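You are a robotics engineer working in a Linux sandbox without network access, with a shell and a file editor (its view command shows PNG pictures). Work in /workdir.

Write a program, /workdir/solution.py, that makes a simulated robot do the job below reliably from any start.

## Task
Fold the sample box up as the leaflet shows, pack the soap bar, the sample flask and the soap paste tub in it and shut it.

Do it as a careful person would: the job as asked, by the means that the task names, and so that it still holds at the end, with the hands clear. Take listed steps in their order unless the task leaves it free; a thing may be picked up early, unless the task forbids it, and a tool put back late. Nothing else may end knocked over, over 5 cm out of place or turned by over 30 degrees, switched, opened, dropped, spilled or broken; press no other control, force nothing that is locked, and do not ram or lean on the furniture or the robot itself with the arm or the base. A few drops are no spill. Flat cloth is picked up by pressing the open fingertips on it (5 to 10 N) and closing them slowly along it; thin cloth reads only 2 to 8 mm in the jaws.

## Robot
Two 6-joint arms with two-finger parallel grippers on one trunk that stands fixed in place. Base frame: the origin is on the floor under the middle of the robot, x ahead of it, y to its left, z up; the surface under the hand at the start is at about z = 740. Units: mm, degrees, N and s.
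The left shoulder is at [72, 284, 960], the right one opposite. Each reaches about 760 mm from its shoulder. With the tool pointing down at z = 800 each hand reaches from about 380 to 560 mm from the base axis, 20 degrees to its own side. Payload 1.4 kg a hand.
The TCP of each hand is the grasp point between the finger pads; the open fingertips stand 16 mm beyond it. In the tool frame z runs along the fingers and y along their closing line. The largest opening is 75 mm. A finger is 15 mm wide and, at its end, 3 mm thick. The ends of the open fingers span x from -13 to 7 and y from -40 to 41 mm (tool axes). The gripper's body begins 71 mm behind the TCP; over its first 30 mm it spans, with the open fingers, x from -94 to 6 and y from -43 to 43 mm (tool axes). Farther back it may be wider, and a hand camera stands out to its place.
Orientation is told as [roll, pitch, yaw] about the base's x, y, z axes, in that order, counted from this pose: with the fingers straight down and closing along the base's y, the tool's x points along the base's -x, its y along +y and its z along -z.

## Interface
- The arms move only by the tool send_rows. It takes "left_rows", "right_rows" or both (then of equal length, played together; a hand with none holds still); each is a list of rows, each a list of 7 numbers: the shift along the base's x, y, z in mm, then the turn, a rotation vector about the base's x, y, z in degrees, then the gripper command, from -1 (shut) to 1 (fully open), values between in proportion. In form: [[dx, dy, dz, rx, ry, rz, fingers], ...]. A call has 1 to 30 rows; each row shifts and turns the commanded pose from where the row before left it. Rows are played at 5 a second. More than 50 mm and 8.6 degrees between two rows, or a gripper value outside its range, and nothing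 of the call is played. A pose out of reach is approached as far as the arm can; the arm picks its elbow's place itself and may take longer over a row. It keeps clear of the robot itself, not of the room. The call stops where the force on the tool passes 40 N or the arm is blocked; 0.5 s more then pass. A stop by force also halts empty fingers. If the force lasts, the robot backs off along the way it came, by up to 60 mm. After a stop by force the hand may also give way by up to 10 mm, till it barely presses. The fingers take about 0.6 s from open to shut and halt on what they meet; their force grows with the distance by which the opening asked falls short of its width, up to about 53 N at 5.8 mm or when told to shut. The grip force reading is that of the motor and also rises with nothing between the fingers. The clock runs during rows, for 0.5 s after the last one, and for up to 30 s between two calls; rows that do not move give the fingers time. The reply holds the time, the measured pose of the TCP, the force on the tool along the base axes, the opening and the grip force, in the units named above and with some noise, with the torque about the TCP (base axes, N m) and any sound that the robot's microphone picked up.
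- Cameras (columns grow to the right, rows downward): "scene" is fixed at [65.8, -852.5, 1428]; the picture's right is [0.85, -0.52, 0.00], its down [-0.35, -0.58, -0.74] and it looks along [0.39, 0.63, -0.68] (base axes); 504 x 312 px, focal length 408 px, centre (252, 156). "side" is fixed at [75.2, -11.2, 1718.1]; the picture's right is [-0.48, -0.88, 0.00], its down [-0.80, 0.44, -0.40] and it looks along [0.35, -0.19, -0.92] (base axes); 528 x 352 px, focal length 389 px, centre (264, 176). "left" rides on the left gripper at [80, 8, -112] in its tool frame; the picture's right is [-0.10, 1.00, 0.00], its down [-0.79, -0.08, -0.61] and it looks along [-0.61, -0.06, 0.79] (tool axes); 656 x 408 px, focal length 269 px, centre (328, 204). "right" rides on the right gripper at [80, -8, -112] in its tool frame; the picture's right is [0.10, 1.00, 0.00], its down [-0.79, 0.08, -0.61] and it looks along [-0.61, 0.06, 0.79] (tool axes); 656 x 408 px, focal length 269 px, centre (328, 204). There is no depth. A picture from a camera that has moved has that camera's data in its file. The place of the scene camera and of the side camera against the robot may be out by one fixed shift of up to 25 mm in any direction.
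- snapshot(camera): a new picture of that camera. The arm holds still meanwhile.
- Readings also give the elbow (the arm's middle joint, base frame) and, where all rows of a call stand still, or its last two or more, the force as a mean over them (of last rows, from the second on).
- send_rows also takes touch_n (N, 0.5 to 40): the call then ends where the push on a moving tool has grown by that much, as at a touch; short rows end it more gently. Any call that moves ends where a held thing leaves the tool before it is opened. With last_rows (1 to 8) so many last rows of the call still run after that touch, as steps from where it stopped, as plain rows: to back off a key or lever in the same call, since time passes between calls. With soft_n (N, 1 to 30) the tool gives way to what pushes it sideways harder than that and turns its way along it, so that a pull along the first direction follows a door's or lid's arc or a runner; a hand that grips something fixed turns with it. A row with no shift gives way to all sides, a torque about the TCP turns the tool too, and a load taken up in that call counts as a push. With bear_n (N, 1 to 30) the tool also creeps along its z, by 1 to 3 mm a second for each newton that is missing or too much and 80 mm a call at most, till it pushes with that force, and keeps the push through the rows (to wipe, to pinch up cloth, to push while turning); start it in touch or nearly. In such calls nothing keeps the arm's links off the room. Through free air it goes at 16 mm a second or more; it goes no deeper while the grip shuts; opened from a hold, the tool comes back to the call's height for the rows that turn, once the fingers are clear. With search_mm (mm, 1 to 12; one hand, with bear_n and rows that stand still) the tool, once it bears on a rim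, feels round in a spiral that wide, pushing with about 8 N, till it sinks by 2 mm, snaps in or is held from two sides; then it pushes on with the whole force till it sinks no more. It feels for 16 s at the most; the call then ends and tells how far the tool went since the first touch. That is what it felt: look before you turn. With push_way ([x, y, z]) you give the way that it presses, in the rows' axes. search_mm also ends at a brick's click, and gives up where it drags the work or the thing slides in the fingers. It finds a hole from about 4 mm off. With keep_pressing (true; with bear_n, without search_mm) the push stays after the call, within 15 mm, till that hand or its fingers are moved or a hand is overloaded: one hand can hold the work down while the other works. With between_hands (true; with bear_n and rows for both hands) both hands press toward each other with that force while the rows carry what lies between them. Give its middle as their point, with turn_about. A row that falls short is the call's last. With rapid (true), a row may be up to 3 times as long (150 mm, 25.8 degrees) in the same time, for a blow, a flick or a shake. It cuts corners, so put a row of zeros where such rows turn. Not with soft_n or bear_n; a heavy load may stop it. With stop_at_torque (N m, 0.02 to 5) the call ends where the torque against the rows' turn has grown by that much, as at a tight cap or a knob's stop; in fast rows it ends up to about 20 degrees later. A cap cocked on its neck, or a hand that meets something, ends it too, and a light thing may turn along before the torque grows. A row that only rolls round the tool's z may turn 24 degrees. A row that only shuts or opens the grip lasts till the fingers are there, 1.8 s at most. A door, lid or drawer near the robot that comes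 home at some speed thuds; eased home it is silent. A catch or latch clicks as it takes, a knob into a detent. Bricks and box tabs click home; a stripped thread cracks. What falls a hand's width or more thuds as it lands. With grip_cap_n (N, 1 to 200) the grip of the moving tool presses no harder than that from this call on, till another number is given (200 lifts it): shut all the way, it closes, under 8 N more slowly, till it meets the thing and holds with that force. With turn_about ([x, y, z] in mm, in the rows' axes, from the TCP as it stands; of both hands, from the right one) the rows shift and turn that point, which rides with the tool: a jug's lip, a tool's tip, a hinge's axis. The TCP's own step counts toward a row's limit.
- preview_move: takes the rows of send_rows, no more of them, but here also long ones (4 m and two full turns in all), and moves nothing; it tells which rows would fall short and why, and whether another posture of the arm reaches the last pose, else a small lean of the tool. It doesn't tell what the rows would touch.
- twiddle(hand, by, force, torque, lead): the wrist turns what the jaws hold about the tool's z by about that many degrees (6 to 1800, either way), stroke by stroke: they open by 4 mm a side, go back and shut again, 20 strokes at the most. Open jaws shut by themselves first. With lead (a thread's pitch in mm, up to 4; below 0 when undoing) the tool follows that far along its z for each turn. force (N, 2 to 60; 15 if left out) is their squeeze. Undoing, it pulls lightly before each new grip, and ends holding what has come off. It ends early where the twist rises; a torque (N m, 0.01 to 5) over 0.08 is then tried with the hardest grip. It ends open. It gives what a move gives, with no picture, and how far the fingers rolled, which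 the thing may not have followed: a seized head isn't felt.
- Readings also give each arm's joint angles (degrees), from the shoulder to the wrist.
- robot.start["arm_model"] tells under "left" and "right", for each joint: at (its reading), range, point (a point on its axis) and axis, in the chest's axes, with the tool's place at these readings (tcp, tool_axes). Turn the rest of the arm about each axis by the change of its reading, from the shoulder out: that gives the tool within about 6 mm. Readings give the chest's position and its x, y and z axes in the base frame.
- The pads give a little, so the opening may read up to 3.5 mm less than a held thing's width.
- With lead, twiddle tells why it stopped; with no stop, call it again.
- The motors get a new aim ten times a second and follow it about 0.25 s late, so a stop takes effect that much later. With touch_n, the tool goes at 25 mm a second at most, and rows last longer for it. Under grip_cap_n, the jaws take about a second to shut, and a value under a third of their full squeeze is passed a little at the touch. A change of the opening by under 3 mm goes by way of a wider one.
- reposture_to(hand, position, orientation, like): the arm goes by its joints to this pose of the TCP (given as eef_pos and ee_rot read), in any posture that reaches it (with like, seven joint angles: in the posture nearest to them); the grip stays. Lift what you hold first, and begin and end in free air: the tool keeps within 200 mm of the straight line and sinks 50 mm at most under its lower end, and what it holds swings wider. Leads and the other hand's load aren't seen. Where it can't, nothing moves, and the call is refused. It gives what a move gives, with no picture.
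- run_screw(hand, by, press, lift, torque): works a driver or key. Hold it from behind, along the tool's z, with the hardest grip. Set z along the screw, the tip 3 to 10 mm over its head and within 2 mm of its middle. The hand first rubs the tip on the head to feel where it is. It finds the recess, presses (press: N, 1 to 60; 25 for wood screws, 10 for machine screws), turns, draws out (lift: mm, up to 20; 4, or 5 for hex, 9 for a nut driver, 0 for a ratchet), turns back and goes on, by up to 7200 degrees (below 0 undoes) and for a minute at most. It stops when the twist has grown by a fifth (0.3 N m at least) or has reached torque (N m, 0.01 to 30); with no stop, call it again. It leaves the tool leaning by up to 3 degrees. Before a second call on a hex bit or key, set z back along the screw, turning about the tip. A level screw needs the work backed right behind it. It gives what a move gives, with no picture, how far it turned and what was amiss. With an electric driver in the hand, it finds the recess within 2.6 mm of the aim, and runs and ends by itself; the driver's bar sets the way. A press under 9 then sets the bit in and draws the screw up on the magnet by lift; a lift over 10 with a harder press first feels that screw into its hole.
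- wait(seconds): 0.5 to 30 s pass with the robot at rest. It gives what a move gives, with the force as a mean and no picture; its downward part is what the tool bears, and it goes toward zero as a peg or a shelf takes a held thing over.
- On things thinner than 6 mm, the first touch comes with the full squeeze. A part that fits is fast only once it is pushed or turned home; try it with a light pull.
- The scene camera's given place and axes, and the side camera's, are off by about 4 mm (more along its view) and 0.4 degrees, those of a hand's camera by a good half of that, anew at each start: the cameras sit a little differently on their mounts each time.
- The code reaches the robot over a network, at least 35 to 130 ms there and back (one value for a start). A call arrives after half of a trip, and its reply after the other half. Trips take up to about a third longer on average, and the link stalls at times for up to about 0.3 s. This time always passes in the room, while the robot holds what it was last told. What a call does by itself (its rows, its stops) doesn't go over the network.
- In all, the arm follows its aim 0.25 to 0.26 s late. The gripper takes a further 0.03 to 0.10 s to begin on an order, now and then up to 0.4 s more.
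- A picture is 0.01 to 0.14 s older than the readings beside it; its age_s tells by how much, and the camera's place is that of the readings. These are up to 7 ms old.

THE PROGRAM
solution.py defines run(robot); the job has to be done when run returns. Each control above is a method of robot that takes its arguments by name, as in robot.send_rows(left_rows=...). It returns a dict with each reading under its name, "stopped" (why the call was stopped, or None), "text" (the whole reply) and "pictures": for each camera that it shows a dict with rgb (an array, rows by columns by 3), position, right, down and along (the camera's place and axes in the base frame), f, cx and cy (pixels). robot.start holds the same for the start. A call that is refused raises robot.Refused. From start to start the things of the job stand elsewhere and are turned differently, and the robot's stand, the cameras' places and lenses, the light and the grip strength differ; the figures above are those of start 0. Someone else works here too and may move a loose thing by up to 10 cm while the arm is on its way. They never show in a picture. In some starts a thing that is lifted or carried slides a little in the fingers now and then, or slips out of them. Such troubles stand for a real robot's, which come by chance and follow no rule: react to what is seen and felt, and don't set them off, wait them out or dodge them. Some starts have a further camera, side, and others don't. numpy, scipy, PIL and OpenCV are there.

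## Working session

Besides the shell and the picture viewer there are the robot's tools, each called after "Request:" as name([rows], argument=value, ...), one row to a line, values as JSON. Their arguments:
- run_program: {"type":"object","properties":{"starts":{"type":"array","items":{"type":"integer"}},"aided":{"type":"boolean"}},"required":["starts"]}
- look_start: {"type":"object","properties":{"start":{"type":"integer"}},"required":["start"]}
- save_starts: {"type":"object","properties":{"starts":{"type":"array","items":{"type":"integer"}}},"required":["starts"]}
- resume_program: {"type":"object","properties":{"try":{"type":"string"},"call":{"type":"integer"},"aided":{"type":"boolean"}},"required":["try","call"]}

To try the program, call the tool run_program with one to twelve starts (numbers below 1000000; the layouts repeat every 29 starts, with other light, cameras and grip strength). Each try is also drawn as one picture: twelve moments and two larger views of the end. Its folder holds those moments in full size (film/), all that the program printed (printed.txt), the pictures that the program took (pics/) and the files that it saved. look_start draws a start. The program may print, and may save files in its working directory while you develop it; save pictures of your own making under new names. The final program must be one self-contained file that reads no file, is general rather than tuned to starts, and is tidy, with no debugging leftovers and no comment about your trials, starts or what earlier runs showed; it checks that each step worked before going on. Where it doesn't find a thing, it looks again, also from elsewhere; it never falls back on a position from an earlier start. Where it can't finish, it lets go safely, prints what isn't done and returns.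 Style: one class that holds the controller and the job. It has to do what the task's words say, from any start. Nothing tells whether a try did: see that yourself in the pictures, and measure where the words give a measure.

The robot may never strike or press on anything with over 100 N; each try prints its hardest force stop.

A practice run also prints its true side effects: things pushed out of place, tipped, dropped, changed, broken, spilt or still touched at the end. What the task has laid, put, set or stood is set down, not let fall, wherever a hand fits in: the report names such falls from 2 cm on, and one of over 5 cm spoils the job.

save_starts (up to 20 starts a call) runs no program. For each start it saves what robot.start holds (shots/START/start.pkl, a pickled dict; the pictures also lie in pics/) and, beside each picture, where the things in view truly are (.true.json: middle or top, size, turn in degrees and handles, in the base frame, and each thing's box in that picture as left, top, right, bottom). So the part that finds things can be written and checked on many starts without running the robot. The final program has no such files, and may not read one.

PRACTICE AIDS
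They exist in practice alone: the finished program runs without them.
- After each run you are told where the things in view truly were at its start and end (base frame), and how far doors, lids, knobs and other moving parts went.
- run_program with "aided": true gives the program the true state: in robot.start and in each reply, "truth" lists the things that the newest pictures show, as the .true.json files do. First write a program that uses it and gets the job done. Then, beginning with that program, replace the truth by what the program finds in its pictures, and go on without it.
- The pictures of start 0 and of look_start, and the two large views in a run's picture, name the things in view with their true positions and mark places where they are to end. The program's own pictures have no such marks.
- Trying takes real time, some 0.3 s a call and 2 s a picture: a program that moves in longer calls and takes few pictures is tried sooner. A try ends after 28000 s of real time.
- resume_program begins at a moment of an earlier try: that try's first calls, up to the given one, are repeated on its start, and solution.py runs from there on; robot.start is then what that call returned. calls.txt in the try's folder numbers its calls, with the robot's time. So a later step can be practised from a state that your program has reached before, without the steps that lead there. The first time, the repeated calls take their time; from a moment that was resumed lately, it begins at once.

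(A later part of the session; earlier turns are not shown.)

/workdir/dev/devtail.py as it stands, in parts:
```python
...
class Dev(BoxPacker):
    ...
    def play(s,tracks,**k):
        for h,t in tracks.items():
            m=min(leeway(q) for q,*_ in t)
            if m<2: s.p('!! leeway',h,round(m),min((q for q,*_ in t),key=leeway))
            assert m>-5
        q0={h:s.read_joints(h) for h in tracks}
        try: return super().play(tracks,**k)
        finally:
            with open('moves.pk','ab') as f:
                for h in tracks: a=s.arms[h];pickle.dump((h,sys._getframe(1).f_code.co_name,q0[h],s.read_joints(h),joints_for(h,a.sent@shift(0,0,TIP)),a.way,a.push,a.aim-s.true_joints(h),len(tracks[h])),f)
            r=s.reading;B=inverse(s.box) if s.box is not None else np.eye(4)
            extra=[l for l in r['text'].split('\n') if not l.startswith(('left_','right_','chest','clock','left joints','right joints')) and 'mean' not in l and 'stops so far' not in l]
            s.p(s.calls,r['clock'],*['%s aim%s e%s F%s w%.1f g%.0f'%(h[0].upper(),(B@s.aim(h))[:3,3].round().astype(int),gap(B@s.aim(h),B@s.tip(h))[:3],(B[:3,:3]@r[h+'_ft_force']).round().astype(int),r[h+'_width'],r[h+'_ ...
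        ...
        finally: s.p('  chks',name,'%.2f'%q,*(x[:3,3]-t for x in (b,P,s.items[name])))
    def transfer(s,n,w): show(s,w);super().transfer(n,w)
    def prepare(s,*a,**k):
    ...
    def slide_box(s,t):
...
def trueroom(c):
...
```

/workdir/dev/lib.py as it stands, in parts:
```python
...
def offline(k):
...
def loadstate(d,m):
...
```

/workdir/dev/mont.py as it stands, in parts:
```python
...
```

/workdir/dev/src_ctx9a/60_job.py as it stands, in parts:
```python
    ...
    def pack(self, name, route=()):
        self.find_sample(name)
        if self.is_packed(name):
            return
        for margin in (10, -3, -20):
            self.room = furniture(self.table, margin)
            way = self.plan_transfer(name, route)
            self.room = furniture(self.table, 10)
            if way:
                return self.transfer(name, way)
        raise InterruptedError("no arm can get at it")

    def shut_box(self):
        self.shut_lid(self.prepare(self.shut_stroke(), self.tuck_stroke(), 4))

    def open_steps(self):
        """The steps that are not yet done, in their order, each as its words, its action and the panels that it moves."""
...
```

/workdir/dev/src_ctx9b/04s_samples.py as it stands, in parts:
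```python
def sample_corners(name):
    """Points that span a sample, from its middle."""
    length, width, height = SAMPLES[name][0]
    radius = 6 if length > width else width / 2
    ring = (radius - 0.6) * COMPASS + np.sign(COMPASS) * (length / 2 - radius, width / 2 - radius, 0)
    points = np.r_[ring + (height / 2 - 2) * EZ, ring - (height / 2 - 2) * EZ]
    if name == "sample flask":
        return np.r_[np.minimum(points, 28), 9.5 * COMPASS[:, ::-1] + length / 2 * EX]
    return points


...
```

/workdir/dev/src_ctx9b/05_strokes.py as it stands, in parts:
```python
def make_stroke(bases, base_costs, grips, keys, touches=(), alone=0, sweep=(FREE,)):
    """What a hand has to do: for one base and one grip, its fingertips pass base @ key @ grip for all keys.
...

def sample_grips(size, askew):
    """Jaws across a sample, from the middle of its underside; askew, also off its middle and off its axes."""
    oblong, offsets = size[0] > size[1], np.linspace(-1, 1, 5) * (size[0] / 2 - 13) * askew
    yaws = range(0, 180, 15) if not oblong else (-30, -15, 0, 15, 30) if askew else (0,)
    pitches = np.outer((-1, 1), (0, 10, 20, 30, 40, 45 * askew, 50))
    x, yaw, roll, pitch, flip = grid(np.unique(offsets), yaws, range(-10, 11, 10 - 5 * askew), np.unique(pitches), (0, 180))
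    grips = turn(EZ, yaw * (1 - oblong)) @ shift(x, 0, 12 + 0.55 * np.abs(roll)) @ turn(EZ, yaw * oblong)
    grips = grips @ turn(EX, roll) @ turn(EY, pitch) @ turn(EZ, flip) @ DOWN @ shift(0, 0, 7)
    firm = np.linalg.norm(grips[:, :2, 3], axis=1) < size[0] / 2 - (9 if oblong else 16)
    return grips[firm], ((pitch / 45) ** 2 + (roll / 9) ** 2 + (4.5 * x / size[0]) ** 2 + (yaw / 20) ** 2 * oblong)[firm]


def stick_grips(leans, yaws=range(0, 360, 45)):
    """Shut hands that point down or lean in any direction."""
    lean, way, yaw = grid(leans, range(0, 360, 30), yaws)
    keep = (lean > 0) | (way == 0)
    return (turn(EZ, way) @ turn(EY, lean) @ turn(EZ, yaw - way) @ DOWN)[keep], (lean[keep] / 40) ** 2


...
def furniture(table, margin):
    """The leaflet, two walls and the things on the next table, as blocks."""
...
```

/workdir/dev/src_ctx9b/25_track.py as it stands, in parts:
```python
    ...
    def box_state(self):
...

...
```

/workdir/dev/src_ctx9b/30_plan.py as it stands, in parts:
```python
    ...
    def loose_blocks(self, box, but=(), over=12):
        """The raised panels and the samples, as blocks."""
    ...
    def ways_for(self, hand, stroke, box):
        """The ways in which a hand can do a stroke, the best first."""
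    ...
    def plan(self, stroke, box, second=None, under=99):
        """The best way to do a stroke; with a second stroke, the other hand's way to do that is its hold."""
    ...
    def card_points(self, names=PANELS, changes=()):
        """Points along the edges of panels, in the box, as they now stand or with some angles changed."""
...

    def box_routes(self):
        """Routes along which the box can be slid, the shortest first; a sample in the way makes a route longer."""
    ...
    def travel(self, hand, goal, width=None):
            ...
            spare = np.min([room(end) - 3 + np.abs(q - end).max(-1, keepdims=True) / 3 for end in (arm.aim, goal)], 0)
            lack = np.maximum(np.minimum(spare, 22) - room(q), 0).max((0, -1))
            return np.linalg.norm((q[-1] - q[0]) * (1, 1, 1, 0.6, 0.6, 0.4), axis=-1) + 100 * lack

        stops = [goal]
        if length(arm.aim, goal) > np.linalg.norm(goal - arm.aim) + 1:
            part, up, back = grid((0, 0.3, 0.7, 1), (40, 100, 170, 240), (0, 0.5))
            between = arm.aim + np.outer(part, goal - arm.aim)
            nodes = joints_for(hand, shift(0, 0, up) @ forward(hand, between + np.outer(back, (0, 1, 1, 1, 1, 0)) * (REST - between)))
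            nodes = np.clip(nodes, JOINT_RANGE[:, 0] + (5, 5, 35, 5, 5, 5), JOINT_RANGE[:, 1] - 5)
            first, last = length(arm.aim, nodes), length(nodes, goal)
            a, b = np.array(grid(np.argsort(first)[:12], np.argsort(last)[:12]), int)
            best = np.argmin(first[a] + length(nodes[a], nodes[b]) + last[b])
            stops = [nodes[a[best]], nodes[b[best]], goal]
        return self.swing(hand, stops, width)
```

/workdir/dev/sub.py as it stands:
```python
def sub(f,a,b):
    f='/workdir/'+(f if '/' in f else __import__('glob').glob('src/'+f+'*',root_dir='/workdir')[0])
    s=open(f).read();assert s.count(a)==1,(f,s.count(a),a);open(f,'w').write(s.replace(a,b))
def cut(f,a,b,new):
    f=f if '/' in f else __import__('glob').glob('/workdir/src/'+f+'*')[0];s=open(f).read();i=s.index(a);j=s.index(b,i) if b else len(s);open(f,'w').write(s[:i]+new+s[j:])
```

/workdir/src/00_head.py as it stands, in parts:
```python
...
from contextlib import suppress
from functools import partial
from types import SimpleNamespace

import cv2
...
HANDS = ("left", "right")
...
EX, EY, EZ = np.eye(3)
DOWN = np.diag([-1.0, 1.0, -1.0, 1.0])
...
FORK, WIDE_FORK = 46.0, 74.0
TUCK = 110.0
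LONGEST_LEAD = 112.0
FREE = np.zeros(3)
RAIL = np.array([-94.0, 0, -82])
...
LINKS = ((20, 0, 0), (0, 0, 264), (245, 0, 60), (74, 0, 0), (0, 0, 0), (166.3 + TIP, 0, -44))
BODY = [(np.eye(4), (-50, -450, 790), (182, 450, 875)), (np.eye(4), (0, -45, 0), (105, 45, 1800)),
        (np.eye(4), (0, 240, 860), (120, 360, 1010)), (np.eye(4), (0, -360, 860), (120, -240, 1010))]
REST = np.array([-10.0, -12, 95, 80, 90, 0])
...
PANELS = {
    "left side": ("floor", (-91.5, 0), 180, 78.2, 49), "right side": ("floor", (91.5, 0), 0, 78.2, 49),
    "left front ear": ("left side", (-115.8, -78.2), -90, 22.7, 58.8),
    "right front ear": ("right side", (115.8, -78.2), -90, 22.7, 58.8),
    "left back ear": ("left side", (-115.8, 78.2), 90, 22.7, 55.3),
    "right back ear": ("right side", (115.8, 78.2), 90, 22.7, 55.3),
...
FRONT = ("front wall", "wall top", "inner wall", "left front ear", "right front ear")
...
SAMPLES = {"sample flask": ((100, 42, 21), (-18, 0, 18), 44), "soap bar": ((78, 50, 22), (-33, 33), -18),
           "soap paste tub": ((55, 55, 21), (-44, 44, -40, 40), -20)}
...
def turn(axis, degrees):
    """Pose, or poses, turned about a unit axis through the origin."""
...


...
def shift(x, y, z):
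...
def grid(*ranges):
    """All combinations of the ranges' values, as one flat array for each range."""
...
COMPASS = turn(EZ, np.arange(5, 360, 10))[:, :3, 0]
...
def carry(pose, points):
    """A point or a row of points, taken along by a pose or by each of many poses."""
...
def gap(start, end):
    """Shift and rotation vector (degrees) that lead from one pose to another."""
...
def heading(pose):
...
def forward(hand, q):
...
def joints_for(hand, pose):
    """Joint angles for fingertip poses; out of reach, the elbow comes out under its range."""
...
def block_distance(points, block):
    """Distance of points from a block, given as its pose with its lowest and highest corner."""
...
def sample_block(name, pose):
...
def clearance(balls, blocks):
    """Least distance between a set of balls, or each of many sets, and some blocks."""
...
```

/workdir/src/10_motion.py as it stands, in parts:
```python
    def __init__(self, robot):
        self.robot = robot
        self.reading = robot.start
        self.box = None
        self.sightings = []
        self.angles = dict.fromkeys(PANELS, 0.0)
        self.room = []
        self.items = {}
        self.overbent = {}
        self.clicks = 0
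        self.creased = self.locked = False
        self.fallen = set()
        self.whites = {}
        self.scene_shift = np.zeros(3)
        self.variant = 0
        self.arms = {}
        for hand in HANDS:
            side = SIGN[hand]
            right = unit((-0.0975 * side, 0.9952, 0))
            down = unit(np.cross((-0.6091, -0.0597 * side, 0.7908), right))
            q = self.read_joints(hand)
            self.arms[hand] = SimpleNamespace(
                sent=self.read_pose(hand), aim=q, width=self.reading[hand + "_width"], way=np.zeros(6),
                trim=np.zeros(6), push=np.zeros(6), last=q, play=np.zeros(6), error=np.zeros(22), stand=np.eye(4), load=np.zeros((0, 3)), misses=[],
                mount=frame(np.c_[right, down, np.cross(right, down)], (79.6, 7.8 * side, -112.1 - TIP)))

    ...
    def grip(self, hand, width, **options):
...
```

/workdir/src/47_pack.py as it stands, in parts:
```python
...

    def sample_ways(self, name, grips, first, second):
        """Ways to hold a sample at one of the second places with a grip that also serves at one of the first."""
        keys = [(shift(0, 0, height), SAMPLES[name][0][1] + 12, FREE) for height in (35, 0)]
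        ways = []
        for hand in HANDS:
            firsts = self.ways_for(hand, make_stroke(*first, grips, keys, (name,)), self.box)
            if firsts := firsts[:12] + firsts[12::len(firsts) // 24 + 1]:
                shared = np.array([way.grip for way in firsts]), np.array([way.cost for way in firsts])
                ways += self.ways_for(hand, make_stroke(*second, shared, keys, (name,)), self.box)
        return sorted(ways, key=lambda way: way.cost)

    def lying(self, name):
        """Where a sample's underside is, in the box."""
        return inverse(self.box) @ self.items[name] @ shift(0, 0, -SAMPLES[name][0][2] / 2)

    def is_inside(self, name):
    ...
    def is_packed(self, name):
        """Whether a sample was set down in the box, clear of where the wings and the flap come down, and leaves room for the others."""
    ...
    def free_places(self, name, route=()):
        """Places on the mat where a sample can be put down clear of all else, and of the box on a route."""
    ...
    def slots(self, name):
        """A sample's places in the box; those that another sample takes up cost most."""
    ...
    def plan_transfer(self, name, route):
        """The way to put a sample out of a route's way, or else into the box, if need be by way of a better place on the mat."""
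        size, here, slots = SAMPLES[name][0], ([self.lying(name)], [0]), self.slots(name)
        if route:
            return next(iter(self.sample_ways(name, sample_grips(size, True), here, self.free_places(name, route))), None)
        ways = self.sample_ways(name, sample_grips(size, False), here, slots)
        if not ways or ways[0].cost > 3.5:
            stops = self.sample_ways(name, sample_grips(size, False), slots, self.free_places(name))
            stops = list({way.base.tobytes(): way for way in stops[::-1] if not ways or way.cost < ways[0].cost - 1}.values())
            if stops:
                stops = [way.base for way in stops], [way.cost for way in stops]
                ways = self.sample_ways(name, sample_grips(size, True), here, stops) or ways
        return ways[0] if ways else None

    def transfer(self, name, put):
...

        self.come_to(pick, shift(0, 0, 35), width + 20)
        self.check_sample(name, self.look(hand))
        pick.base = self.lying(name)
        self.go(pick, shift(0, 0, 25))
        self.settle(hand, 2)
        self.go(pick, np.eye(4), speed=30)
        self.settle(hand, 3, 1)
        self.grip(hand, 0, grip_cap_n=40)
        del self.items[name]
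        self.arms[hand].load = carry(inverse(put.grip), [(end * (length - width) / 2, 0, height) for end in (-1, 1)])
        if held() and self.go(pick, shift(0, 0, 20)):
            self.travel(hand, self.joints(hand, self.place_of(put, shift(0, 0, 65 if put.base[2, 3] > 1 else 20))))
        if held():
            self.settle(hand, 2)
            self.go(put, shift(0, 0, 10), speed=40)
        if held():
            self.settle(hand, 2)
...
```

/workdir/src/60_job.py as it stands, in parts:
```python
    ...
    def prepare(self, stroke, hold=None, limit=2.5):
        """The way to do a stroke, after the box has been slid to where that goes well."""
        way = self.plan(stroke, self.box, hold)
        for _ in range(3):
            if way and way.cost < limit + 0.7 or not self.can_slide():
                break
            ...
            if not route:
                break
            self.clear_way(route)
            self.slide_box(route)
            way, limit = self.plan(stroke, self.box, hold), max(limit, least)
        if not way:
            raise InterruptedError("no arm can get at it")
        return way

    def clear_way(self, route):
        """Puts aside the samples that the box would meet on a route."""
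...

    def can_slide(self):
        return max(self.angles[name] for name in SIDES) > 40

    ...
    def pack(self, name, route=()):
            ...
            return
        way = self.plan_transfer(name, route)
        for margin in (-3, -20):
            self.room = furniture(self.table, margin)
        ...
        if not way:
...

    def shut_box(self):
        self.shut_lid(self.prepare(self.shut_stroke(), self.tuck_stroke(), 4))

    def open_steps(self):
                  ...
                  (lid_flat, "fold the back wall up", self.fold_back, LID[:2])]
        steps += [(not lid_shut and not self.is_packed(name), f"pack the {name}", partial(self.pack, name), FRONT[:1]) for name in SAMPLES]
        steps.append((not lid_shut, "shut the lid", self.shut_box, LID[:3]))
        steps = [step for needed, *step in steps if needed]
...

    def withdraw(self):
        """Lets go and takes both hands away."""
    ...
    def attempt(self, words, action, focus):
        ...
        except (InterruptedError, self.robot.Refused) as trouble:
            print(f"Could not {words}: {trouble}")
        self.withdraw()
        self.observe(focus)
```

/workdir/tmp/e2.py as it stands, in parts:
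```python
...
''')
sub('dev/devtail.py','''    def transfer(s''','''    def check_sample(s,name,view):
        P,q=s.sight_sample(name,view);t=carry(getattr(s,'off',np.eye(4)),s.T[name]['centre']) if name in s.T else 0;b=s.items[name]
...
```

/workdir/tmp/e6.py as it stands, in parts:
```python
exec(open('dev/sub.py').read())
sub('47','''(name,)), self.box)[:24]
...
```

View /workdir/tmp/a.png

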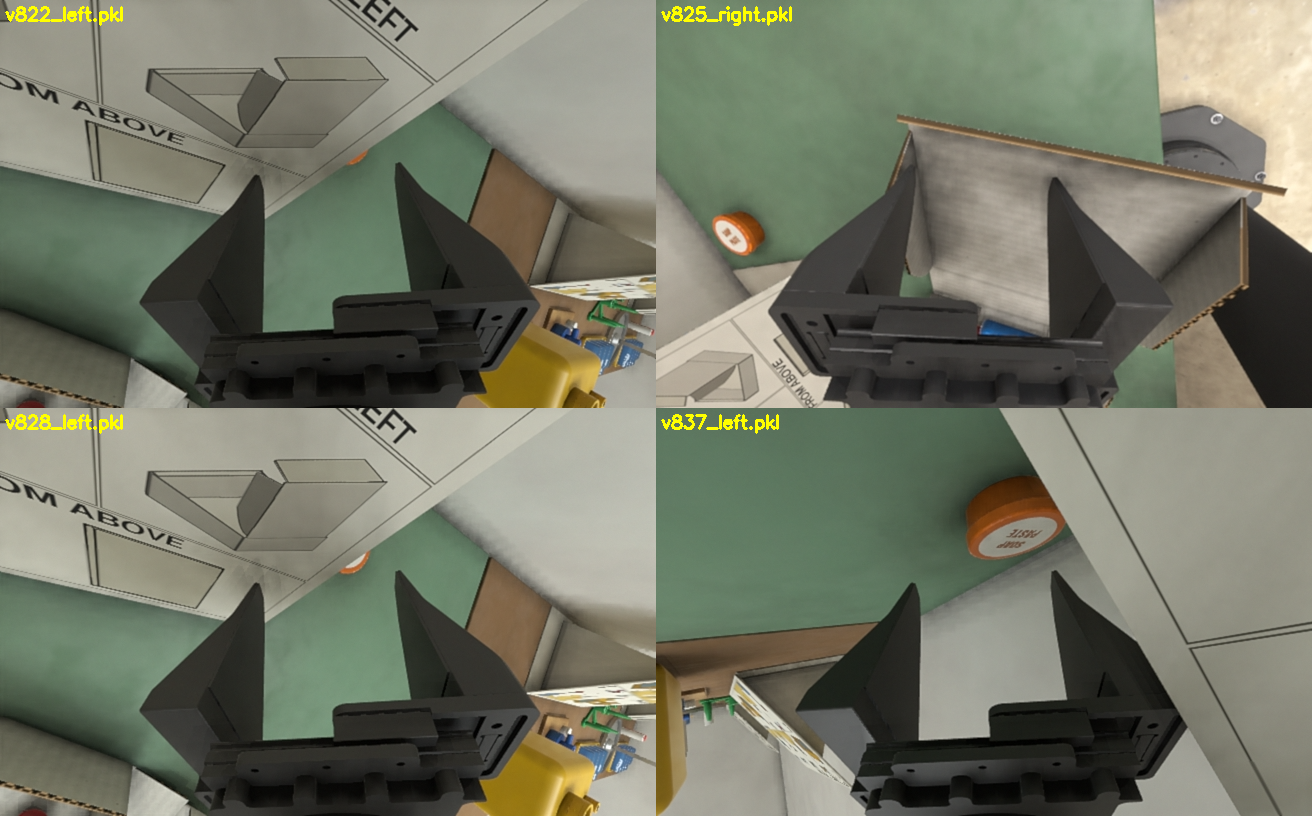

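```bash
cd /workdir; cat > tmp/far.py <<'EOF'
exec(open('dev/lib.py').read())
for k in range(29):
    c=offline(k);all_=dict(c.items)
    for n in all_:
        P=all_[n];d=min(np.hypot(P[0,3]-60,P[1,3]-s*300) for s in (1,-1))
        if d<640: continue
        out=[]
        for alone in (0,1):
            c.items={n:P} if alone else all_
            size=SAMPLES[n][0];keys=[(shift(0,0,h),size[1]+12,FREE) for h in (35,0)]
            ws=sorted((w for h in HANDS for w in c.ways_for(h,make_stroke([c.lying(n)],[0],sample_grips(size,True),keys,(n,)),c.box)),key=lambda w:w.cost)
            if ws: w=ws[0];out.append('%s %.1f tip%s z%s y%s el%.0f'%(w.hand[0],w.cost,w.grip[:3,3].round(),w.grip[:3,2],w.grip[:3,1],w.q[1][2]) if alone else '%.1f'%w.cost)
            else: out.append('none')
        print(k,n[-4:],round(d),P[:2,3].round(),round(heading(P)),*out)
EOF
python3 tmp/far.py; for r in 088 089; do for d in runs/${r}_*; do echo $d; grep "way " $d/log.txt | cut -c1-120; done; done
```

```text
6  tub 692 [ 725. -109.] 119 3.3 r 3.1 tip[ 1.  2. 10.] z[-0.1 -0.8 -0.6] y[ 1.  -0.3  0.1] el41
7 lask 645 [ 681. -124.] -165 1.3 r 1.0 tip[-5.  0.  7.] z[-0.7  0.  -0.7] y[-0. -1.  0.] el57
9  tub 684 [ 722. -128.] 40 3.2 r 2.6 tip[-1.  1. 10.] z[ 0.7 -0.3 -0.6] y[0.5 0.9 0.1] el48
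11 lask 696 [722.  85.] -8 3.0 l 3.0 tip[-13.  -0.  10.] z[ 0.8 -0.1 -0.6] y[ 0.   1.  -0.1] el47
13  tub 653 [ 706. -205.] -72 1.9 r 1.0 tip[1. 5. 7.] z[ 0.2  0.7 -0.7] y[-1.   0.3  0. ] el52
14 lask 692 [715.  77.] -21 2.9 l 2.9 tip[-13.   0.  10.] z[ 0.8  0.1 -0.6] y[0.  1.  0.1] el50
18  tub 641 [652. -53.] 60 1.0 r 1.0 tip[ 4. -2.  7.] z[ 0.6 -0.4 -0.7] y[0.5 0.9 0. ] el58
19 lask 712 [717.  26.] -179 5.7 l 5.7 tip[32.  2. 10.] z[-0.7  0.3 -0.6] y[-0.3 -1.  -0.1] el47
20 lask 689 [698.  40.] -50 3.4 l 3.4 tip[-13.   0.  10.] z[ 0.8  0.1 -0.6] y[0.  1.  0.1] el42
24  tub 649 [638.  -5.] 165 1.0 r 1.0 tip[-4. -3.  7.] z[-0.5 -0.5 -0.7] y[ 0.7 -0.7  0. ] el55
25  tub 653 [706. 205.] -121 none none
27  bar 644 [698. 214.] 144 1.8 l 1.2 tip[-5.  0.  7.] z[-0.7  0.  -0.7] y[-0. -1.  0.] el46
runs/088_start35
  way right cost 23.47 base [ 114.4 -314.5   21. ] z [ 0.7 -0.2 -0.6] x [-0.5 -0.7 -0.4]
  way right cost 21.57 base [ 105.6 -195.6   21. ] z [ 0.5 -0.1 -0.9] x [-0.3 -1.   0. ]
  way right cost 19.60 base [ -34.2 -302.7   22. ] z [ 0.4 -0.4 -0.9] x [-0.9 -0.3 -0.3]
runs/088_start48
  way left cost 23.55 base [ 168.  -323.3   21. ] z [ 0.6 -0.5 -0.6] x [-0.6 -0.8 -0. ]
  way left cost 19.40 base [  53.9 -272.1   21. ] z [ 0.2 -0.5 -0.9] x [-0.9 -0.4  0. ]
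  way right cost 19.53 base [ -59.5 -305.6   22. ] z [ 0.5  0.2 -0.9] x [-0.5 -0.7 -0.4]
runs/088_start54
  way left cost 23.68 base [ 246.9 -278.    21. ] z [ 0.7 -0.4 -0.5] x [0.5 0.9 0. ]
  way right cost 19.33 base [ -99.6 -336.    21. ] z [-0.  -0.5 -0.9] x [ 0.5  0.7 -0.4]
  way left cost 19.23 base [ -33.8 -238.8   22. ] z [-0.3 -0.4 -0.9] x [-1.   0.1  0.2]
runs/089_start35
  way right cost 23.86 base [ 115.2 -313.9   21. ] z [ 0.7 -0.4 -0.6] x [-0.5  0.3 -0.8]
  way right cost 24.36 base [ 118.4 -318.1   21. ] z [ 0.7 -0.4 -0.6] x [-0.5  0.3 -0.8]
runs/089_start48
```

```bash
cd /workdir; cat > tmp/t.py <<'EOF'
exec(open('dev/lib.py').read())
for d,m,n in (('091_start38','21','soap paste tub'),('091_start35','20','soap paste tub'),('091_start54','19','soap paste tub')):
    c=loadstate(d,m);c.variant=0;trueroom(c)
    print(d,c.box_state()[:3],c.items[n][:2,3],gap(np.eye(4),c.table))
    size=SAMPLES[n][0];keys=[(shift(0,0,h),size[1]+12,FREE) for h in (35,0)]
    for mg in (10,-3,-20):
      c.room=furniture(c.table,mg)
      for touches in ((n,),(n,*PANELS)):
        ws=sorted((w for h in HANDS for w in c.ways_for(h,make_stroke([c.lying(n)],[0],sample_grips(size,True),keys,touches),c.box)),key=lambda w:w.cost)
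        if ws: w=ws[0];print(mg,len(touches),len(ws),'%s %.1f tip%s z%s y%s el%.0f'%(w.hand[0],w.cost,w.grip[:3,3].round(),w.grip[:3,2],w.grip[:3,1],w.q[1][2]))
        else: print(mg,len(touches),'none')
      t=time.time();w=c.plan_transfer(n,());print('   transfer',w and (w.cost,(c.box@w.base)[:3,3]),'%.1fs'%(time.time()-t))
EOF
python3 tmp/t.py
```

```text
091_start38 [ 440.2   22.3 -145.6] [ 723.4 -124.1] [539. 371. 740.   0.   0.  45.]
10 1 none
10 15 78 r 3.2 tip[ 5. -2. 10.] z[ 0.7 -0.3 -0.6] y[0.5 0.9 0.1] el44
   transfer None 10.8s
-3 1 none
-3 15 78 r 3.2 tip[ 5. -2. 10.] z[ 0.7 -0.3 -0.6] y[0.5 0.9 0.1] el44
   transfer None 10.7s
-20 1 none
-20 15 78 r 3.2 tip[ 5. -2. 10.] z[ 0.7 -0.3 -0.6] y[0.5 0.9 0.1] el44
   transfer None 10.1s
091_start35 [ 365.7  133.5 -163.9] [ 724.2 -113.3] [581. 329. 740.   0.   0.  44.]
10 1 22 r 5.8 tip[-1. 10. 13.] z[-0.1 -0.7 -0.7] y[ 1.  -0.  -0.2] el35
10 15 22 r 5.8 tip[-1. 10. 13.] z[-0.1 -0.7 -0.7] y[ 1.  -0.  -0.2] el35
   transfer (np.float64(7.270091508359329), array([ 607.3, -187.7,  740. ])) 11.1s
-3 1 22 r 5.8 tip[-1. 10. 13.] z[-0.1 -0.7 -0.7] y[ 1.  -0.  -0.2] el35
-3 15 22 r 5.8 tip[-1. 10. 13.] z[-0.1 -0.7 -0.7] y[ 1.  -0.  -0.2] el35
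   transfer (np.float64(7.270091508359329), array([ 607.3, -187.7,  740. ])) 11.2s
-20 1 22 r 5.8 tip[-1. 10. 13.] z[-0.1 -0.7 -0.7] y[ 1.  -0.  -0.2] el35
-20 15 22 r 5.8 tip[-1. 10. 13.] z[-0.1 -0.7 -0.7] y[ 1.  -0.  -0.2] el35
   transfer (np.float64(7.270091508359329), array([ 607.3, -187.7,  740. ])) 11.0s
091_start54 [ 348.8  162.2 -159.7] [702.7 206.5] [504. 392. 740.   0.   0.  46.]
10 1 none
10 15 none
   transfer None 9.3s
-3 1 none
-3 15 none
   transfer None 11.0s
-20 1 85 l 2.0 tip[-2.  4.  9.] z[-0.2  0.6 -0.8] y[-1.  -0.3  0.1] el47
-20 15 85 l 2.0 tip[-2.  4.  9.] z[-0.2  0.6 -0.8] y[-1.  -0.3  0.1] el47
   transfer (np.float64(5.261436887136165), array([286.1, 317.5, 740. ])) 9.3s
```

```bash
cd /workdir; cat > tmp/e.py <<'EOF'
exec(open('dev/sub.py').read())
cut('47','    def sample_ways(','    def lying(','''    def sample_ways(self, name, askew, first, second):
        """Ways to hold a sample at one of the second places with a grip that also serves at one of the first."""
        ways = []
        for hand in HANDS:
            firsts = self.ways_for(hand, sample_stroke(name, first, sample_grips(name, askew)), self.box)
            if firsts := firsts[:12] + firsts[12::len(firsts) // 24 + 1]:
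                shared = np.array([way.grip for way in firsts]), np.array([way.cost for way in firsts])
                ways += self.ways_for(hand, sample_stroke(name, second, shared), self.box)
        return sorted(ways, key=lambda way: way.cost)

''')
cut('47','        size, here, slots =','    def transfer(','''        here, slots = ([self.lying(name)], [0]), self.slots(name)
        if route:
            return next(iter(self.sample_ways(name, True, here, self.free_places(name, route))), None)
        ways = self.sample_ways(name, False, here, slots)
        if not ways or ways[0].cost > 3.5:
            stops = self.sample_ways(name, False, slots, self.free_places(name))
            stops = list({way.base.tobytes(): way for way in stops[::-1] if not ways or way.cost < ways[0].cost - 1}.values())
            if stops:
                ways = self.sample_ways(name, True, here, ([way.base for way in stops], [way.cost for way in stops])) or ways
        return ways[0] if ways else None

    def roomier_place(self, name):
        """Where the box hinders taking a sample up or putting it in, a route to where it doesn't."""
        pick = self.plan(sample_stroke(name, ([self.lying(name)], [0]), sample_grips(name, True), PANELS), self.box)
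        put = sample_stroke(name, self.slots(name), sample_grips(name, False))
        if not pick or self.is_inside(name):
            return None
        balls = np.r_[pick.balls[0], [self.items[name][:3, 3]]], np.r_[pick.balls[1], 50]
        if clearance(balls, self.loose_blocks(self.box, SAMPLES)) > 10 and self.plan(put, self.box, None, 6):
            return None
        routes = (route for route in self.box_routes()
                  if clearance(balls, self.loose_blocks(route[-1], SAMPLES)) > 25 and name not in self.in_way(route))
        return next((route for route in islice(routes, 0, 200, 4) if self.plan(put, route[-1], None, 4)), None)

''')
sub('47','''        self.grip(hand, 0, grip_cap_n=40)
''','''        self.grip(hand, 0, grip_cap_n=7)
        self.grip(hand, 0)
        self.grip(hand, 0, grip_cap_n=40)
''')
cut('05','def sample_grips(','def stick_grips(','''def sample_grips(name, askew):
    """Jaws across a sample, from the middle of its underside; askew, also off its middle and off its axes."""
    length, width, _ = SAMPLES[name][0]
    oblong, offsets = length > width, np.linspace(-1, 1, 9) * (length / 2 - 3) * askew
    yaws = range(0, 180, 15) if not oblong else (-30, -15, 0, 15, 30) if askew else (0,)
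    pitches = np.outer((-1, 1), (0, 10, 20, 30, 40, 45 * askew, 50))
    x, yaw, roll, pitch, flip = grid(np.unique(offsets), yaws, range(-10, 11, 10 - 5 * askew), np.unique(pitches), (0, 180))
    grips = turn(EZ, yaw * (1 - oblong)) @ shift(x, 0, 12 + 0.55 * np.abs(roll)) @ turn(EZ, yaw * oblong)
    grips = grips @ turn(EX, roll) @ turn(EY, pitch) @ turn(EZ, flip) @ DOWN @ shift(0, 0, 7)
    firm = np.linalg.norm(grips[:, :2, 3], axis=1) < length / 2 - (9 if oblong else 20)
    if name == "sample flask":
        on_cap = (np.abs(grips[:, 0, 3] - 42) < 1) & (np.abs(yaw) < 20)
        firm = firm & (grips[:, 0, 3] < SHOULDER - 8 - 0.37 * np.abs(yaw)) | on_cap
    return grips[firm], ((pitch / 45) ** 2 + (roll / 9) ** 2 + (4.5 * x / length) ** 2 + (yaw / 20) ** 2 * oblong)[firm]


def sample_stroke(name, places, grips, touches=()):
    """Open jaws that come down round a sample at one of some places, which come with their costs."""
    keys = [(shift(0, 0, height), SAMPLES[name][0][1] + 12, FREE) for height in (35, 0)]
    return make_stroke(*places, grips, keys, (name, *touches))


''')
sub('04s','np.minimum(points, 28)','np.minimum(points, SHOULDER)')
sub('00','TUCK = 110.0\n','TUCK = 110.0\nSHOULDER = 28.0\n')
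sub('00','from functools import partial\n','from functools import partial\nfrom itertools import islice\n')
sub('00','(np.eye(4), (-50, -450, 790), (182, 450, 875))','(np.eye(4), (-400, -450, 790), (182, 450, 875))')
cut('60','    def clear_way(','    def can_slide(','''    def in_way(self, route):
        """The samples that the box would meet on a route."""
        points = carry(np.array(route), self.card_points()).reshape(-1, 3)
        return [name for name, pose in self.items.items()
                if not self.is_inside(name) and block_distance(points, sample_block(name, pose)).min() < 4]

    def move_box(self, route):
        for name in self.in_way(route):
            self.pack(name, route)
            self.withdraw()
        self.slide_box(route)

''')
sub('60','''            self.clear_way(route)
            self.slide_box(route)
''','''            self.move_box(route)
''')
cut('60','''        way = self.plan_transfer(name, route)
        for margin''','        if not way:\n            self.fallen','''        for margin in (10, -3, -20):
            self.room = furniture(self.table, margin)
            way = self.plan_transfer(name, route)
            aside = not route and (not way or way.cost > 7) and self.roomier_place(name)
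            self.room = furniture(self.table, 10)
            if aside:
                return self.move_box(aside)
            if way:
                return self.transfer(name, way)
        self.fallen.discard(name)
        raise InterruptedError("no arm can get at it")
''')
cut('60','        if not way:\n            self.fallen','    def shut_box','\n')
sub('60','''        steps += [(not lid_shut and not self.is_packed(name), f"pack the {name}", partial(self.pack, name), FRONT[:1]) for name in SAMPLES]
''','''        for name in sorted(SAMPLES, key=lambda name: self.failures[f"pack the {name}"]):
            steps.append((not lid_shut and not self.is_packed(name), f"pack the {name}", partial(self.pack, name), FRONT[:1]))
''')
sub('60','''            print(f"Could not {words}: {trouble}")
''','''            print(f"Could not {words}: {trouble}")
            self.failures[words] += 1
''')
sub('10','        self.variant = 0\n','        self.variant = 0\n        self.failures = Counter()\n')
sub('30','''            nodes = joints_for(hand, shift(0, 0, up) @ forward(hand, between + np.outer(back, (0, 1, 1, 1, 1, 0)) * (REST - between)))
''','''            above = shift(0, 0, up) @ forward(hand, between + np.outer(back, (0, 1, 1, 1, 1, 0)) * (REST - between))
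            beside = [shift(*(55 * COMPASS[::6] + 90 * EZ).T) @ forward(hand, end) for end in (arm.aim, goal)]
            nodes = joints_for(hand, np.concatenate([above, *beside]))
''')
sub('dev/devtail.py','assert m>-5','assert m>-25')
EOF
python3 tmp/e.py; grep -n "clear_way\|sample_grips" dev/*.py | cut -c1-80; grep -n "vis\|sure\|STEP\|survey\|calib\|fail" runs/091_start31/log.txt | cut -c1-200 | head -50
```

```text
dev/s6.py:2:def sample_grips(size):
dev/s6.py:12:        s=make_stroke([b],[0],sample_grips(it.size),[(shift(0,0,40)
15:  calib [230.6 282.   83.7] [ 0.1 -0.2 -0.5 -0.4  0.8 -1. ] [-0. -0. -0. -0.  0. -0.]
19:  calib [224.7 268.7  83. ] [-0.  -0.5  1.1 -0.2  0.4 -2.5] [ 0.  0. -0.  0. -0.  0.]
23:  calib [227.2 268.4  83.8] [-0.   0.4  0.4 -0.1  0.1 -1.7] [-0. -0.  0. -0. -0.  0.]
27:  calib [226.7 268.1  83.6] [-0.   0.5  0.3  0.1  0.1 -1.9] [-0.  0.  0. -0. -0.  0.]
32:  calib [227.1 268.2  83.7] [-0.   0.5  0.3  0.1  0.1 -1.9] [ 0.  -0.3 -0.3 -0.6 -0.4  3.3]
39:  calib [229.6 267.8  84.7] [-0.5  0.7  0.5 -0.3  0.  -1.7] [-0.3  0.2 -0.5 -1.8 -0.2  2.3]
43:  calib [229.7 266.7  84.8] [-0.6  0.7  0.5 -0.3  0.  -1.7] [-0.4  0.1 -0.2 -1.2 -0.7  2.4]
47:  calib [230.1 266.7  85. ] [-0.6  0.7  0.5 -0.4  0.  -1.6] [-0.5  0.4  0.3 -1.9 -0.6  2.1]
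51:  calib [230.6 266.5  84.8] [-0.5  0.7  0.5 -0.3  0.  -1.7] [-0.4  0.5  0.3 -2.2 -0.2  2.4]
62:  calib [231.9 275.2  83.7] [-0.1  0.3  0.4 -0.5  0.2 -2.2] [-0.   0.   0.   0.  -0.  -0.1]
72:  calib [227.4 269.3  83.3] [-0.  -0.3  0.7  0.4  0.4 -1.9] [ 0.  0. -0. -0.  0. -0.]
76:  calib [227.3 269.   83.4] [-0.   0.3  0.7  0.3  0.2 -1.9] [ 0. -0.  0. -0.  0.  0.]
81:  calib [227.6 269.   83.5] [-0.   0.3  0.7  0.3  0.2 -1.9] [ 0.  -0.1 -0.2 -0.5 -0.3  3.4]
88:  calib [229.8 268.1  84.4] [-0.5  0.4  0.6  0.2  0.1 -1.7] [-0.3  0.  -0.3 -1.9  0.   2.7]
92:  calib [229.8 266.6  84.7] [-0.6  0.4  0.6  0.2  0.1 -1.6] [-0.5 -0.1  0.  -1.2 -0.6  2.5]
96:  calib [230.5 267.   84.8] [-0.7  0.4  0.6  0.2  0.1 -1.6] [-0.5  0.4  0.7 -2.4 -0.5  2.2]
100:  calib [231.  266.7  84.6] [-0.6  0.4  0.6  0.2  0.1 -1.7] [-0.4  0.6  0.8 -2.7 -0.2  2.6]
111:  calib [226.  276.   83.6] [-0.5  0.2  0.5  0.1  0.7 -2.2] [-0.3  0.4  0.5 -1.7 -0.1  1.5]
121:  calib [227.3 269.3  83.3] [-0.  -0.6  0.6  0.7  0.4 -1.9] [-0.  0.  0. -0.  0.  0.]
129:  calib [228.1 269.4  83.6] [-0.1 -0.6  0.6  0.7  0.3 -1.8] [ 0.  -0.1 -0.2 -0.9 -0.2  4. ]
136:  calib [230.3 268.   84.7] [-0.6 -0.3  0.8  0.1  0.2 -1.6] [-0.4  0.1 -0.5 -1.6 -0.2  2.4]
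140:  calib [230.2 266.6  84.9] [-0.7 -0.2  0.8  0.   0.1 -1.5] [-0.6 -0.1 -0.  -1.  -0.8  2.3]
144:  calib [230.8 266.8  85. ] [-0.8 -0.2  0.8 -0.   0.1 -1.5] [-0.6  0.2  0.5 -2.  -0.5  2. ]
148:  calib [231.4 266.5  84.8] [-0.6 -0.2  0.8  0.1  0.1 -1.6] [-0.5  0.4  0.6 -2.4 -0.2  2.4]
160:  survey [ 57.6 -19.2  -1.9] [252. 581. 740.   0.   0.  90.] ['soap bar', 'soap paste tub', 'sample flask']
162:  sure 0.54 1
169:  sure 0.56 3
171:  sure 0.53 1
175:  sure 0.16 2
177:  sure 0.51 1
181:  sure 0.22 2
182:!! vision obs 60s [-10.6  -1.1   1.1] tub[5. 8. 0.]
183:== STEP 1 fold the right side up
187:  vis chk [0.5 1.6 0.1]
209:  sure 0.45 1
213:  sure 0.59 2
215:  sure 0.44 1
219:  sure 0.65 2
220:  vis obs 28s [0.7 1.2 0.8] tub[5. 8. 0.]
223:== STEP 2 fold the left side up
227:  vis chk [1.6 3.  0.7]
237:  sure 0.46 1
244:  sure 0.57 3
246:  sure 0.47 1
253:  sure 0.55 3
254:  vis obs 45s [ 2.1 -1.8  0.1] tub[5. 8. 0.]
258:  vis chk [ 2.2 -1.  -0.2]
279:  sure 0.40 1
283:  sure 0.76 2
284:  vis obs 7s [ 0.2  0.9 -0.2] Rs=79(83) tub[5. 8. 0.]
```

```bash
cd /workdir; cat src/04_box.py; cat dev/v3.py
```

```text
def card_rims():
    """Points round every panel of the flat blank, with their normals, their panels and whether the card is cut there."""
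    points = [outline_points(STEP)]
    for pose, low, high in FACES:
        ring = edge_points(carry(pose, [low, -low, high, high * (-1, 1, 1), low])[:, :2], STEP)
        points.append(ring[[cv2.pointPolygonTest(BLANK, tuple(point[:2]), True) > 2 for point, _ in ring]])
    points, outward = np.concatenate(points).swapaxes(0, 1)
    points = points - CARD / 2 * EZ
    panel = np.argmin([block_distance(points - outward, face) for face in FACES], 0)
    cut = np.min([block_distance(points, (pose, low, -low)) for pose, low, _ in FACES[1:]], 0) > 0.5
    return np.rec.fromarrays([points, outward, panel, cut], [("point", float, 3), ("outward", float, 3), ("panel", int), ("cut", bool)])


STEP = 2.5
FACES = [(pose, np.array([-half, 0, 0]), np.array([half, width, 0])) for pose, half, width in
         [(shift(0, -81.5, CARD / 2), 91.5, 163)] + [(flat_crease(name), *PANELS[name][3:]) for name in PANELS]]
RIMS = card_rims()


def panel_poses(states):
    """Poses of the floor and all panels for states of the box: its x, y and yaw, then the angles of its creases."""
    values = np.moveaxis(states, -1, 0)
    return np.stack([on_table(*values[:3]) @ pose for pose in folded(dict(zip(PANELS, values[3:]))).values()], -3)


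def carry_each(poses, points, weight=1):
    """Each point, or with no weight each direction, taken along by its own pose."""
    return np.einsum("...ij,...j->...i", poses[..., :3, :3], points) + weight * poses[..., :3, 3]


def finger_mask(view, mount, width):
    """Where a hand's camera sees its own fingers."""
    mask = np.zeros(view["rgb"].shape[:2], np.uint8)
    for side in (1, -1):
        corners = (np.r_[FINGER, [(-60, 37.5, -70), (6, 37.5, -70)]] + (0, width / 2 - 37.5, -TIP)) * (1, side, 1)
        cv2.fillConvexPoly(mask, cv2.convexHull(np.int32(project(view, mount, corners))), 1)
    return mask


def find_edges(view, fingers):
    """Notes in a view where card borders on the mat or has a brown cut edge, as rows of pixel, normal and kind."""
    image = cv2.GaussianBlur(view["image"], (0, 0), 1.2)
    green = image[..., 1] - image[..., 0]
    dark = cv2.morphologyEx(np.uint8((image.max(2) < 42) & (np.abs(green) < 4)), cv2.MORPH_OPEN, np.ones((9, 9)))
    view["mat"] = np.float32((green > 4 + 0.06 * image[..., 1]) & (green < 0.4 * image[..., 1]) & (image[..., 2] < 1.08 * image[..., 1]))
    view["covered"] = np.float32(fingers | dark)
    view["hidden"] = np.float32(cv2.dilate(fingers | dark | (np.ptp(image, axis=2) > 75), np.ones((9, 9))))
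    contrast = cv2.morphologyEx(image[..., 0], cv2.MORPH_GRADIENT, np.ones((9, 9))) / (image[..., 0] + 30)
    view["plain"] = np.float32(contrast < 0.12) * (1 - view["hidden"]) * (image[..., 1] > 70)
    slope = np.dstack([cv2.Sobel(green, -1, 1, 0), cv2.Sobel(green, -1, 0, 1)]) / 8
    steep = np.linalg.norm(slope, axis=2)
    rows, columns = (part[:32000] for part in np.nonzero((steep > 0.8) & (view["hidden"] == 0) | (steep == steep.max())))
    pixels, normals = np.c_[columns, rows].astype(float), unit(cv2.GaussianBlur(slope, (0, 0), 1.2)[rows, columns])
    before, here, after = sample(steep, pixels + np.array([-1, 0, 1])[:, None, None] * normals)
    beyond, inner, outer = sample(green, pixels + np.array([-10, -2, 3])[:, None, None] * normals)
    on_mat = sample(view["mat"], pixels + 3.5 * normals) > 0.5
    keep = (here >= before) & (here > after) & np.where(on_mat, inner < 0.5 * outer, (inner < -5) & (outer > 0.5 * inner) & (beyond > 0.6 * inner))
    peak = 0.5 * (before - after)[keep] / (before - 2 * here + after)[keep]
    view["edges"] = np.c_[pixels[keep] + peak[:, None] * normals[keep], 8 * normals[keep], 20 * on_mat[keep]]


def expected_edges(view, camera, states, rims):
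    """The edges that a view should show of some rims, for each state of the box.

    Every rim has an outer line, seen against the mat or where it is cut, and if it is cut an inner line too.
    """
    poses = inverse(camera) @ panel_poses(states)
    own = poses[..., rims.panel, :, :]
    points, outward, face = carry_each(own, rims.point), carry_each(own, rims.outward, 0), own[..., :3, 2]
    across = unit(np.cross(np.cross(face, outward), points) * (points * face).sum(-1, keepdims=True))
    beside, covered, backed = points + 3 * across, False, False
    for i, (flat, _, (half, width, _)) in enumerate(FACES):
        local = inverse(poses[..., i, :, :] @ flat)
        eye, rays = local[..., None, :3, 3], carry(local * (1, 1, 1, 0), beside)
        part = -eye[..., 2] / (rays[..., 2] + 1e-9)
        hit = (np.abs(eye + rays * part[..., None] - width / 2 * EY) < (half + 1, width / 2 + 1, 1)).all(-1) & (rims.panel != i)
        covered, backed = covered | hit & (part < 1), backed | hit
    brown = rims.cut & ((outward * unit(points)).sum(-1) < -0.3) & ~covered
    lift = CARD / 2 * np.sign((across * face).sum(-1, keepdims=True))
    normals = 8 * unit(across[..., :2])
    lines = [np.concatenate([project(view, np.eye(4), points + side * lift * face), side * normals, 0 * lift + kind], -1)
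             for side, kind in ((1, 20), (1, 0), (-1, 0))]
    against = (sample(view["mat"], project(view, np.eye(4), points - 6 * outward), 0)
               + sample(view["plain"], lines[0][..., :2], 0) * (brown | ~backed))
    return SimpleNamespace(lines=np.concatenate(lines, -2), shown=np.concatenate([~backed, brown, brown], -1),
                           flat=np.concatenate([rims.point + side * lift * EZ for side in (1, 1, -1)], -2),
                           against=(against * view["f"] / np.maximum(points[..., 2], 50)).mean(-1) * STEP * len(RIMS) / 2)


def agreement(views, states, gate):
    """For each state of the box, the length of the edges that it explains, less that of its rims where the mat shows."""
    scores, rims = np.zeros(len(states)), RIMS[::int(gate / 2)]
    for first in range(0, len(states), 40):
        for view in views:
            model = expected_edges(view, view["pose"], states[first:first + 40], rims)
            scores[first:first + 40] -= model.against
            for i, (lines, shown) in enumerate(zip(model.lines, model.shown), first):
                distances = cKDTree(lines[shown]).query(view["edges"][::2], distance_upper_bound=gate)[0]
                scores[i] += 2 * np.maximum(1 - (distances / gate) ** 2, 0).sum()
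    return scores


def refine_box(views, start, spread):
    """The state near a start that fits the views best, each camera being a little off; with the pixels for it and against it."""
    prior = np.r_[start, np.zeros(6 * len(views))]
    weights = 1 / np.r_[spread, np.tile((1.5, 1.5, 2.5, 0.6, 0.6, 0.4), len(views))] ** 2
    x = prior.copy()
    for gate in (12, 12, 9, 7, 5, 4, 4):
        trials = x + 0.01 * np.eye(len(x) + 1, len(x), -1)
        poses, misses, found, against = panel_poses(trials[:, :len(start)]), [], 0, 0
        for view, errors in zip(views, np.split(trials[:, len(start):].T, len(views))):
            pivot = shift(*carry(view["pose"], 150 * EZ))
            cameras = (pivot @ shift(*errors[:3]) @ turn(EX, errors[3]) @ turn(EY, errors[4]) @ turn(EZ, errors[5])
                       @ inverse(pivot) @ view["pose"])
            model = expected_edges(view, cameras[0], x[:len(start)], RIMS)
            shown = np.nonzero(model.shown)[0]
            distances, nearest = cKDTree(model.lines[shown]).query(view["edges"], distance_upper_bound=gate)
            edges, nearest = view["edges"][distances < gate], shown[nearest[distances < gate]]
            points = carry_each((inverse(cameras)[:, None] @ poses)[:, RIMS.panel[nearest % len(RIMS)]], model.flat[nearest])
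            alike = (edges[:, 2:4] * model.lines[nearest, 2:4]).sum(1) > 54
            misses.append(((project(view, np.eye(4), points) - edges[:, :2]) * model.lines[nearest, 2:4] / 8).sum(-1)[:, alike])
            found, against = found + alike.sum(), against + model.against
        misses = np.concatenate(misses, 1)
        slopes, step = (misses[1:] - misses[0]) / 0.01, np.zeros(len(x))
        for _ in range(4):
            trust = slopes / 6 / (1 + (3.5 * (misses[0] + step @ slopes) / gate) ** 2)
            step = np.linalg.solve(trust @ slopes.T + np.diag(weights), weights * (prior - x) - trust @ misses[0])
        x = x + step
    return x[:len(start)], found, against


def best_of(views, state, changes, gate, margin):
    """The state, or else that change of it which the views bear out clearly better."""
    states = state + np.r_[[0 * state], changes]
    lowest = np.min([carry(poses @ flat, width * EY)[:, 2] for poses, (flat, _, (_, width, _)) in zip(panel_poses(states).swapaxes(0, 1), FACES)], 0)
    states = states[lowest > min(lowest[0], TABLE) - 3]
    return states[np.argmax(agreement(views, states, gate) + margin * (np.arange(len(states)) == 0))]


def seek_angles(views, state, margins):
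    """Tries the creases at all their angles, one by one, and in pairs where one carries the other."""
    axes = dict(zip(PANELS, np.eye(len(state))[3:]))
    for name, margin in margins.items():
        if name == "front wall":
            wall, hook = grid(range(0, 91, 10), range(0, 181, 12))
            angles = {name: wall, "wall top": hook ** 2 / 360, "inner wall": hook - hook ** 2 / 360}
        elif name == "back wall":
            wall, slope = grid(range(0, 91, 11), range(0, 181, 4))
            keep = np.abs(slope - wall - 40) < 55
            angles = {name: wall[keep], "lid": (slope - wall)[keep]}
        elif name in ("wall top", "inner wall", "lid"):
            continue
        else:
            angles = {name: np.arange(0, 126, 5)}
        state = best_of(views, state, sum(np.outer(values - state @ axes[key], axes[key]) for key, values in angles.items()), 6, margin)
    return state


def fit_box(views, state, margins, reach):
    """The state of the box, sought within a reach (mm) of its last place and at all angles of some creases; and how sure it is."""
    offsets = np.linspace(-reach, reach, 3 + reach // 9)
    state = best_of(views, state, np.transpose(grid(offsets, offsets, np.linspace(-0.7 * reach, 0.7 * reach, 3 + reach // 5)))
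                    @ np.eye(3, len(state)), 8, 12)
    for _ in range(3):
        before, *_ = refine_box(views, state, np.r_[10, 10, 4, np.full(len(PANELS), 0.5)])
        state = seek_angles(views, before, margins)
        steady = np.array_equal(state, before)
        state[3:] *= state[3:] > 4
        state, found, against = refine_box(views, state, np.r_[6, 6, 2, np.where(state[3:], 4, 1)])
        if steady:
            break
    return state, found / (found + 3 * against + 60)


exec(open('/workdir/dev/vdata.py').read())
ims=[]
for n in sys.argv[1:]:
    f=glob.glob(f'/workdir/runs/{n}*.pkl')[0];fs=sorted(glob.glob(os.path.dirname(f)+'/v*.pkl'));i=fs.index(f)
    for g in fs[i-1:i+1]:
        v=tv(g);im=draw(v,v['true']);ims.append(cv2.resize(im,(490,305),interpolation=cv2.INTER_AREA))
cv2.imwrite('/workdir/tmp/a.png',mont(ims,4))
```

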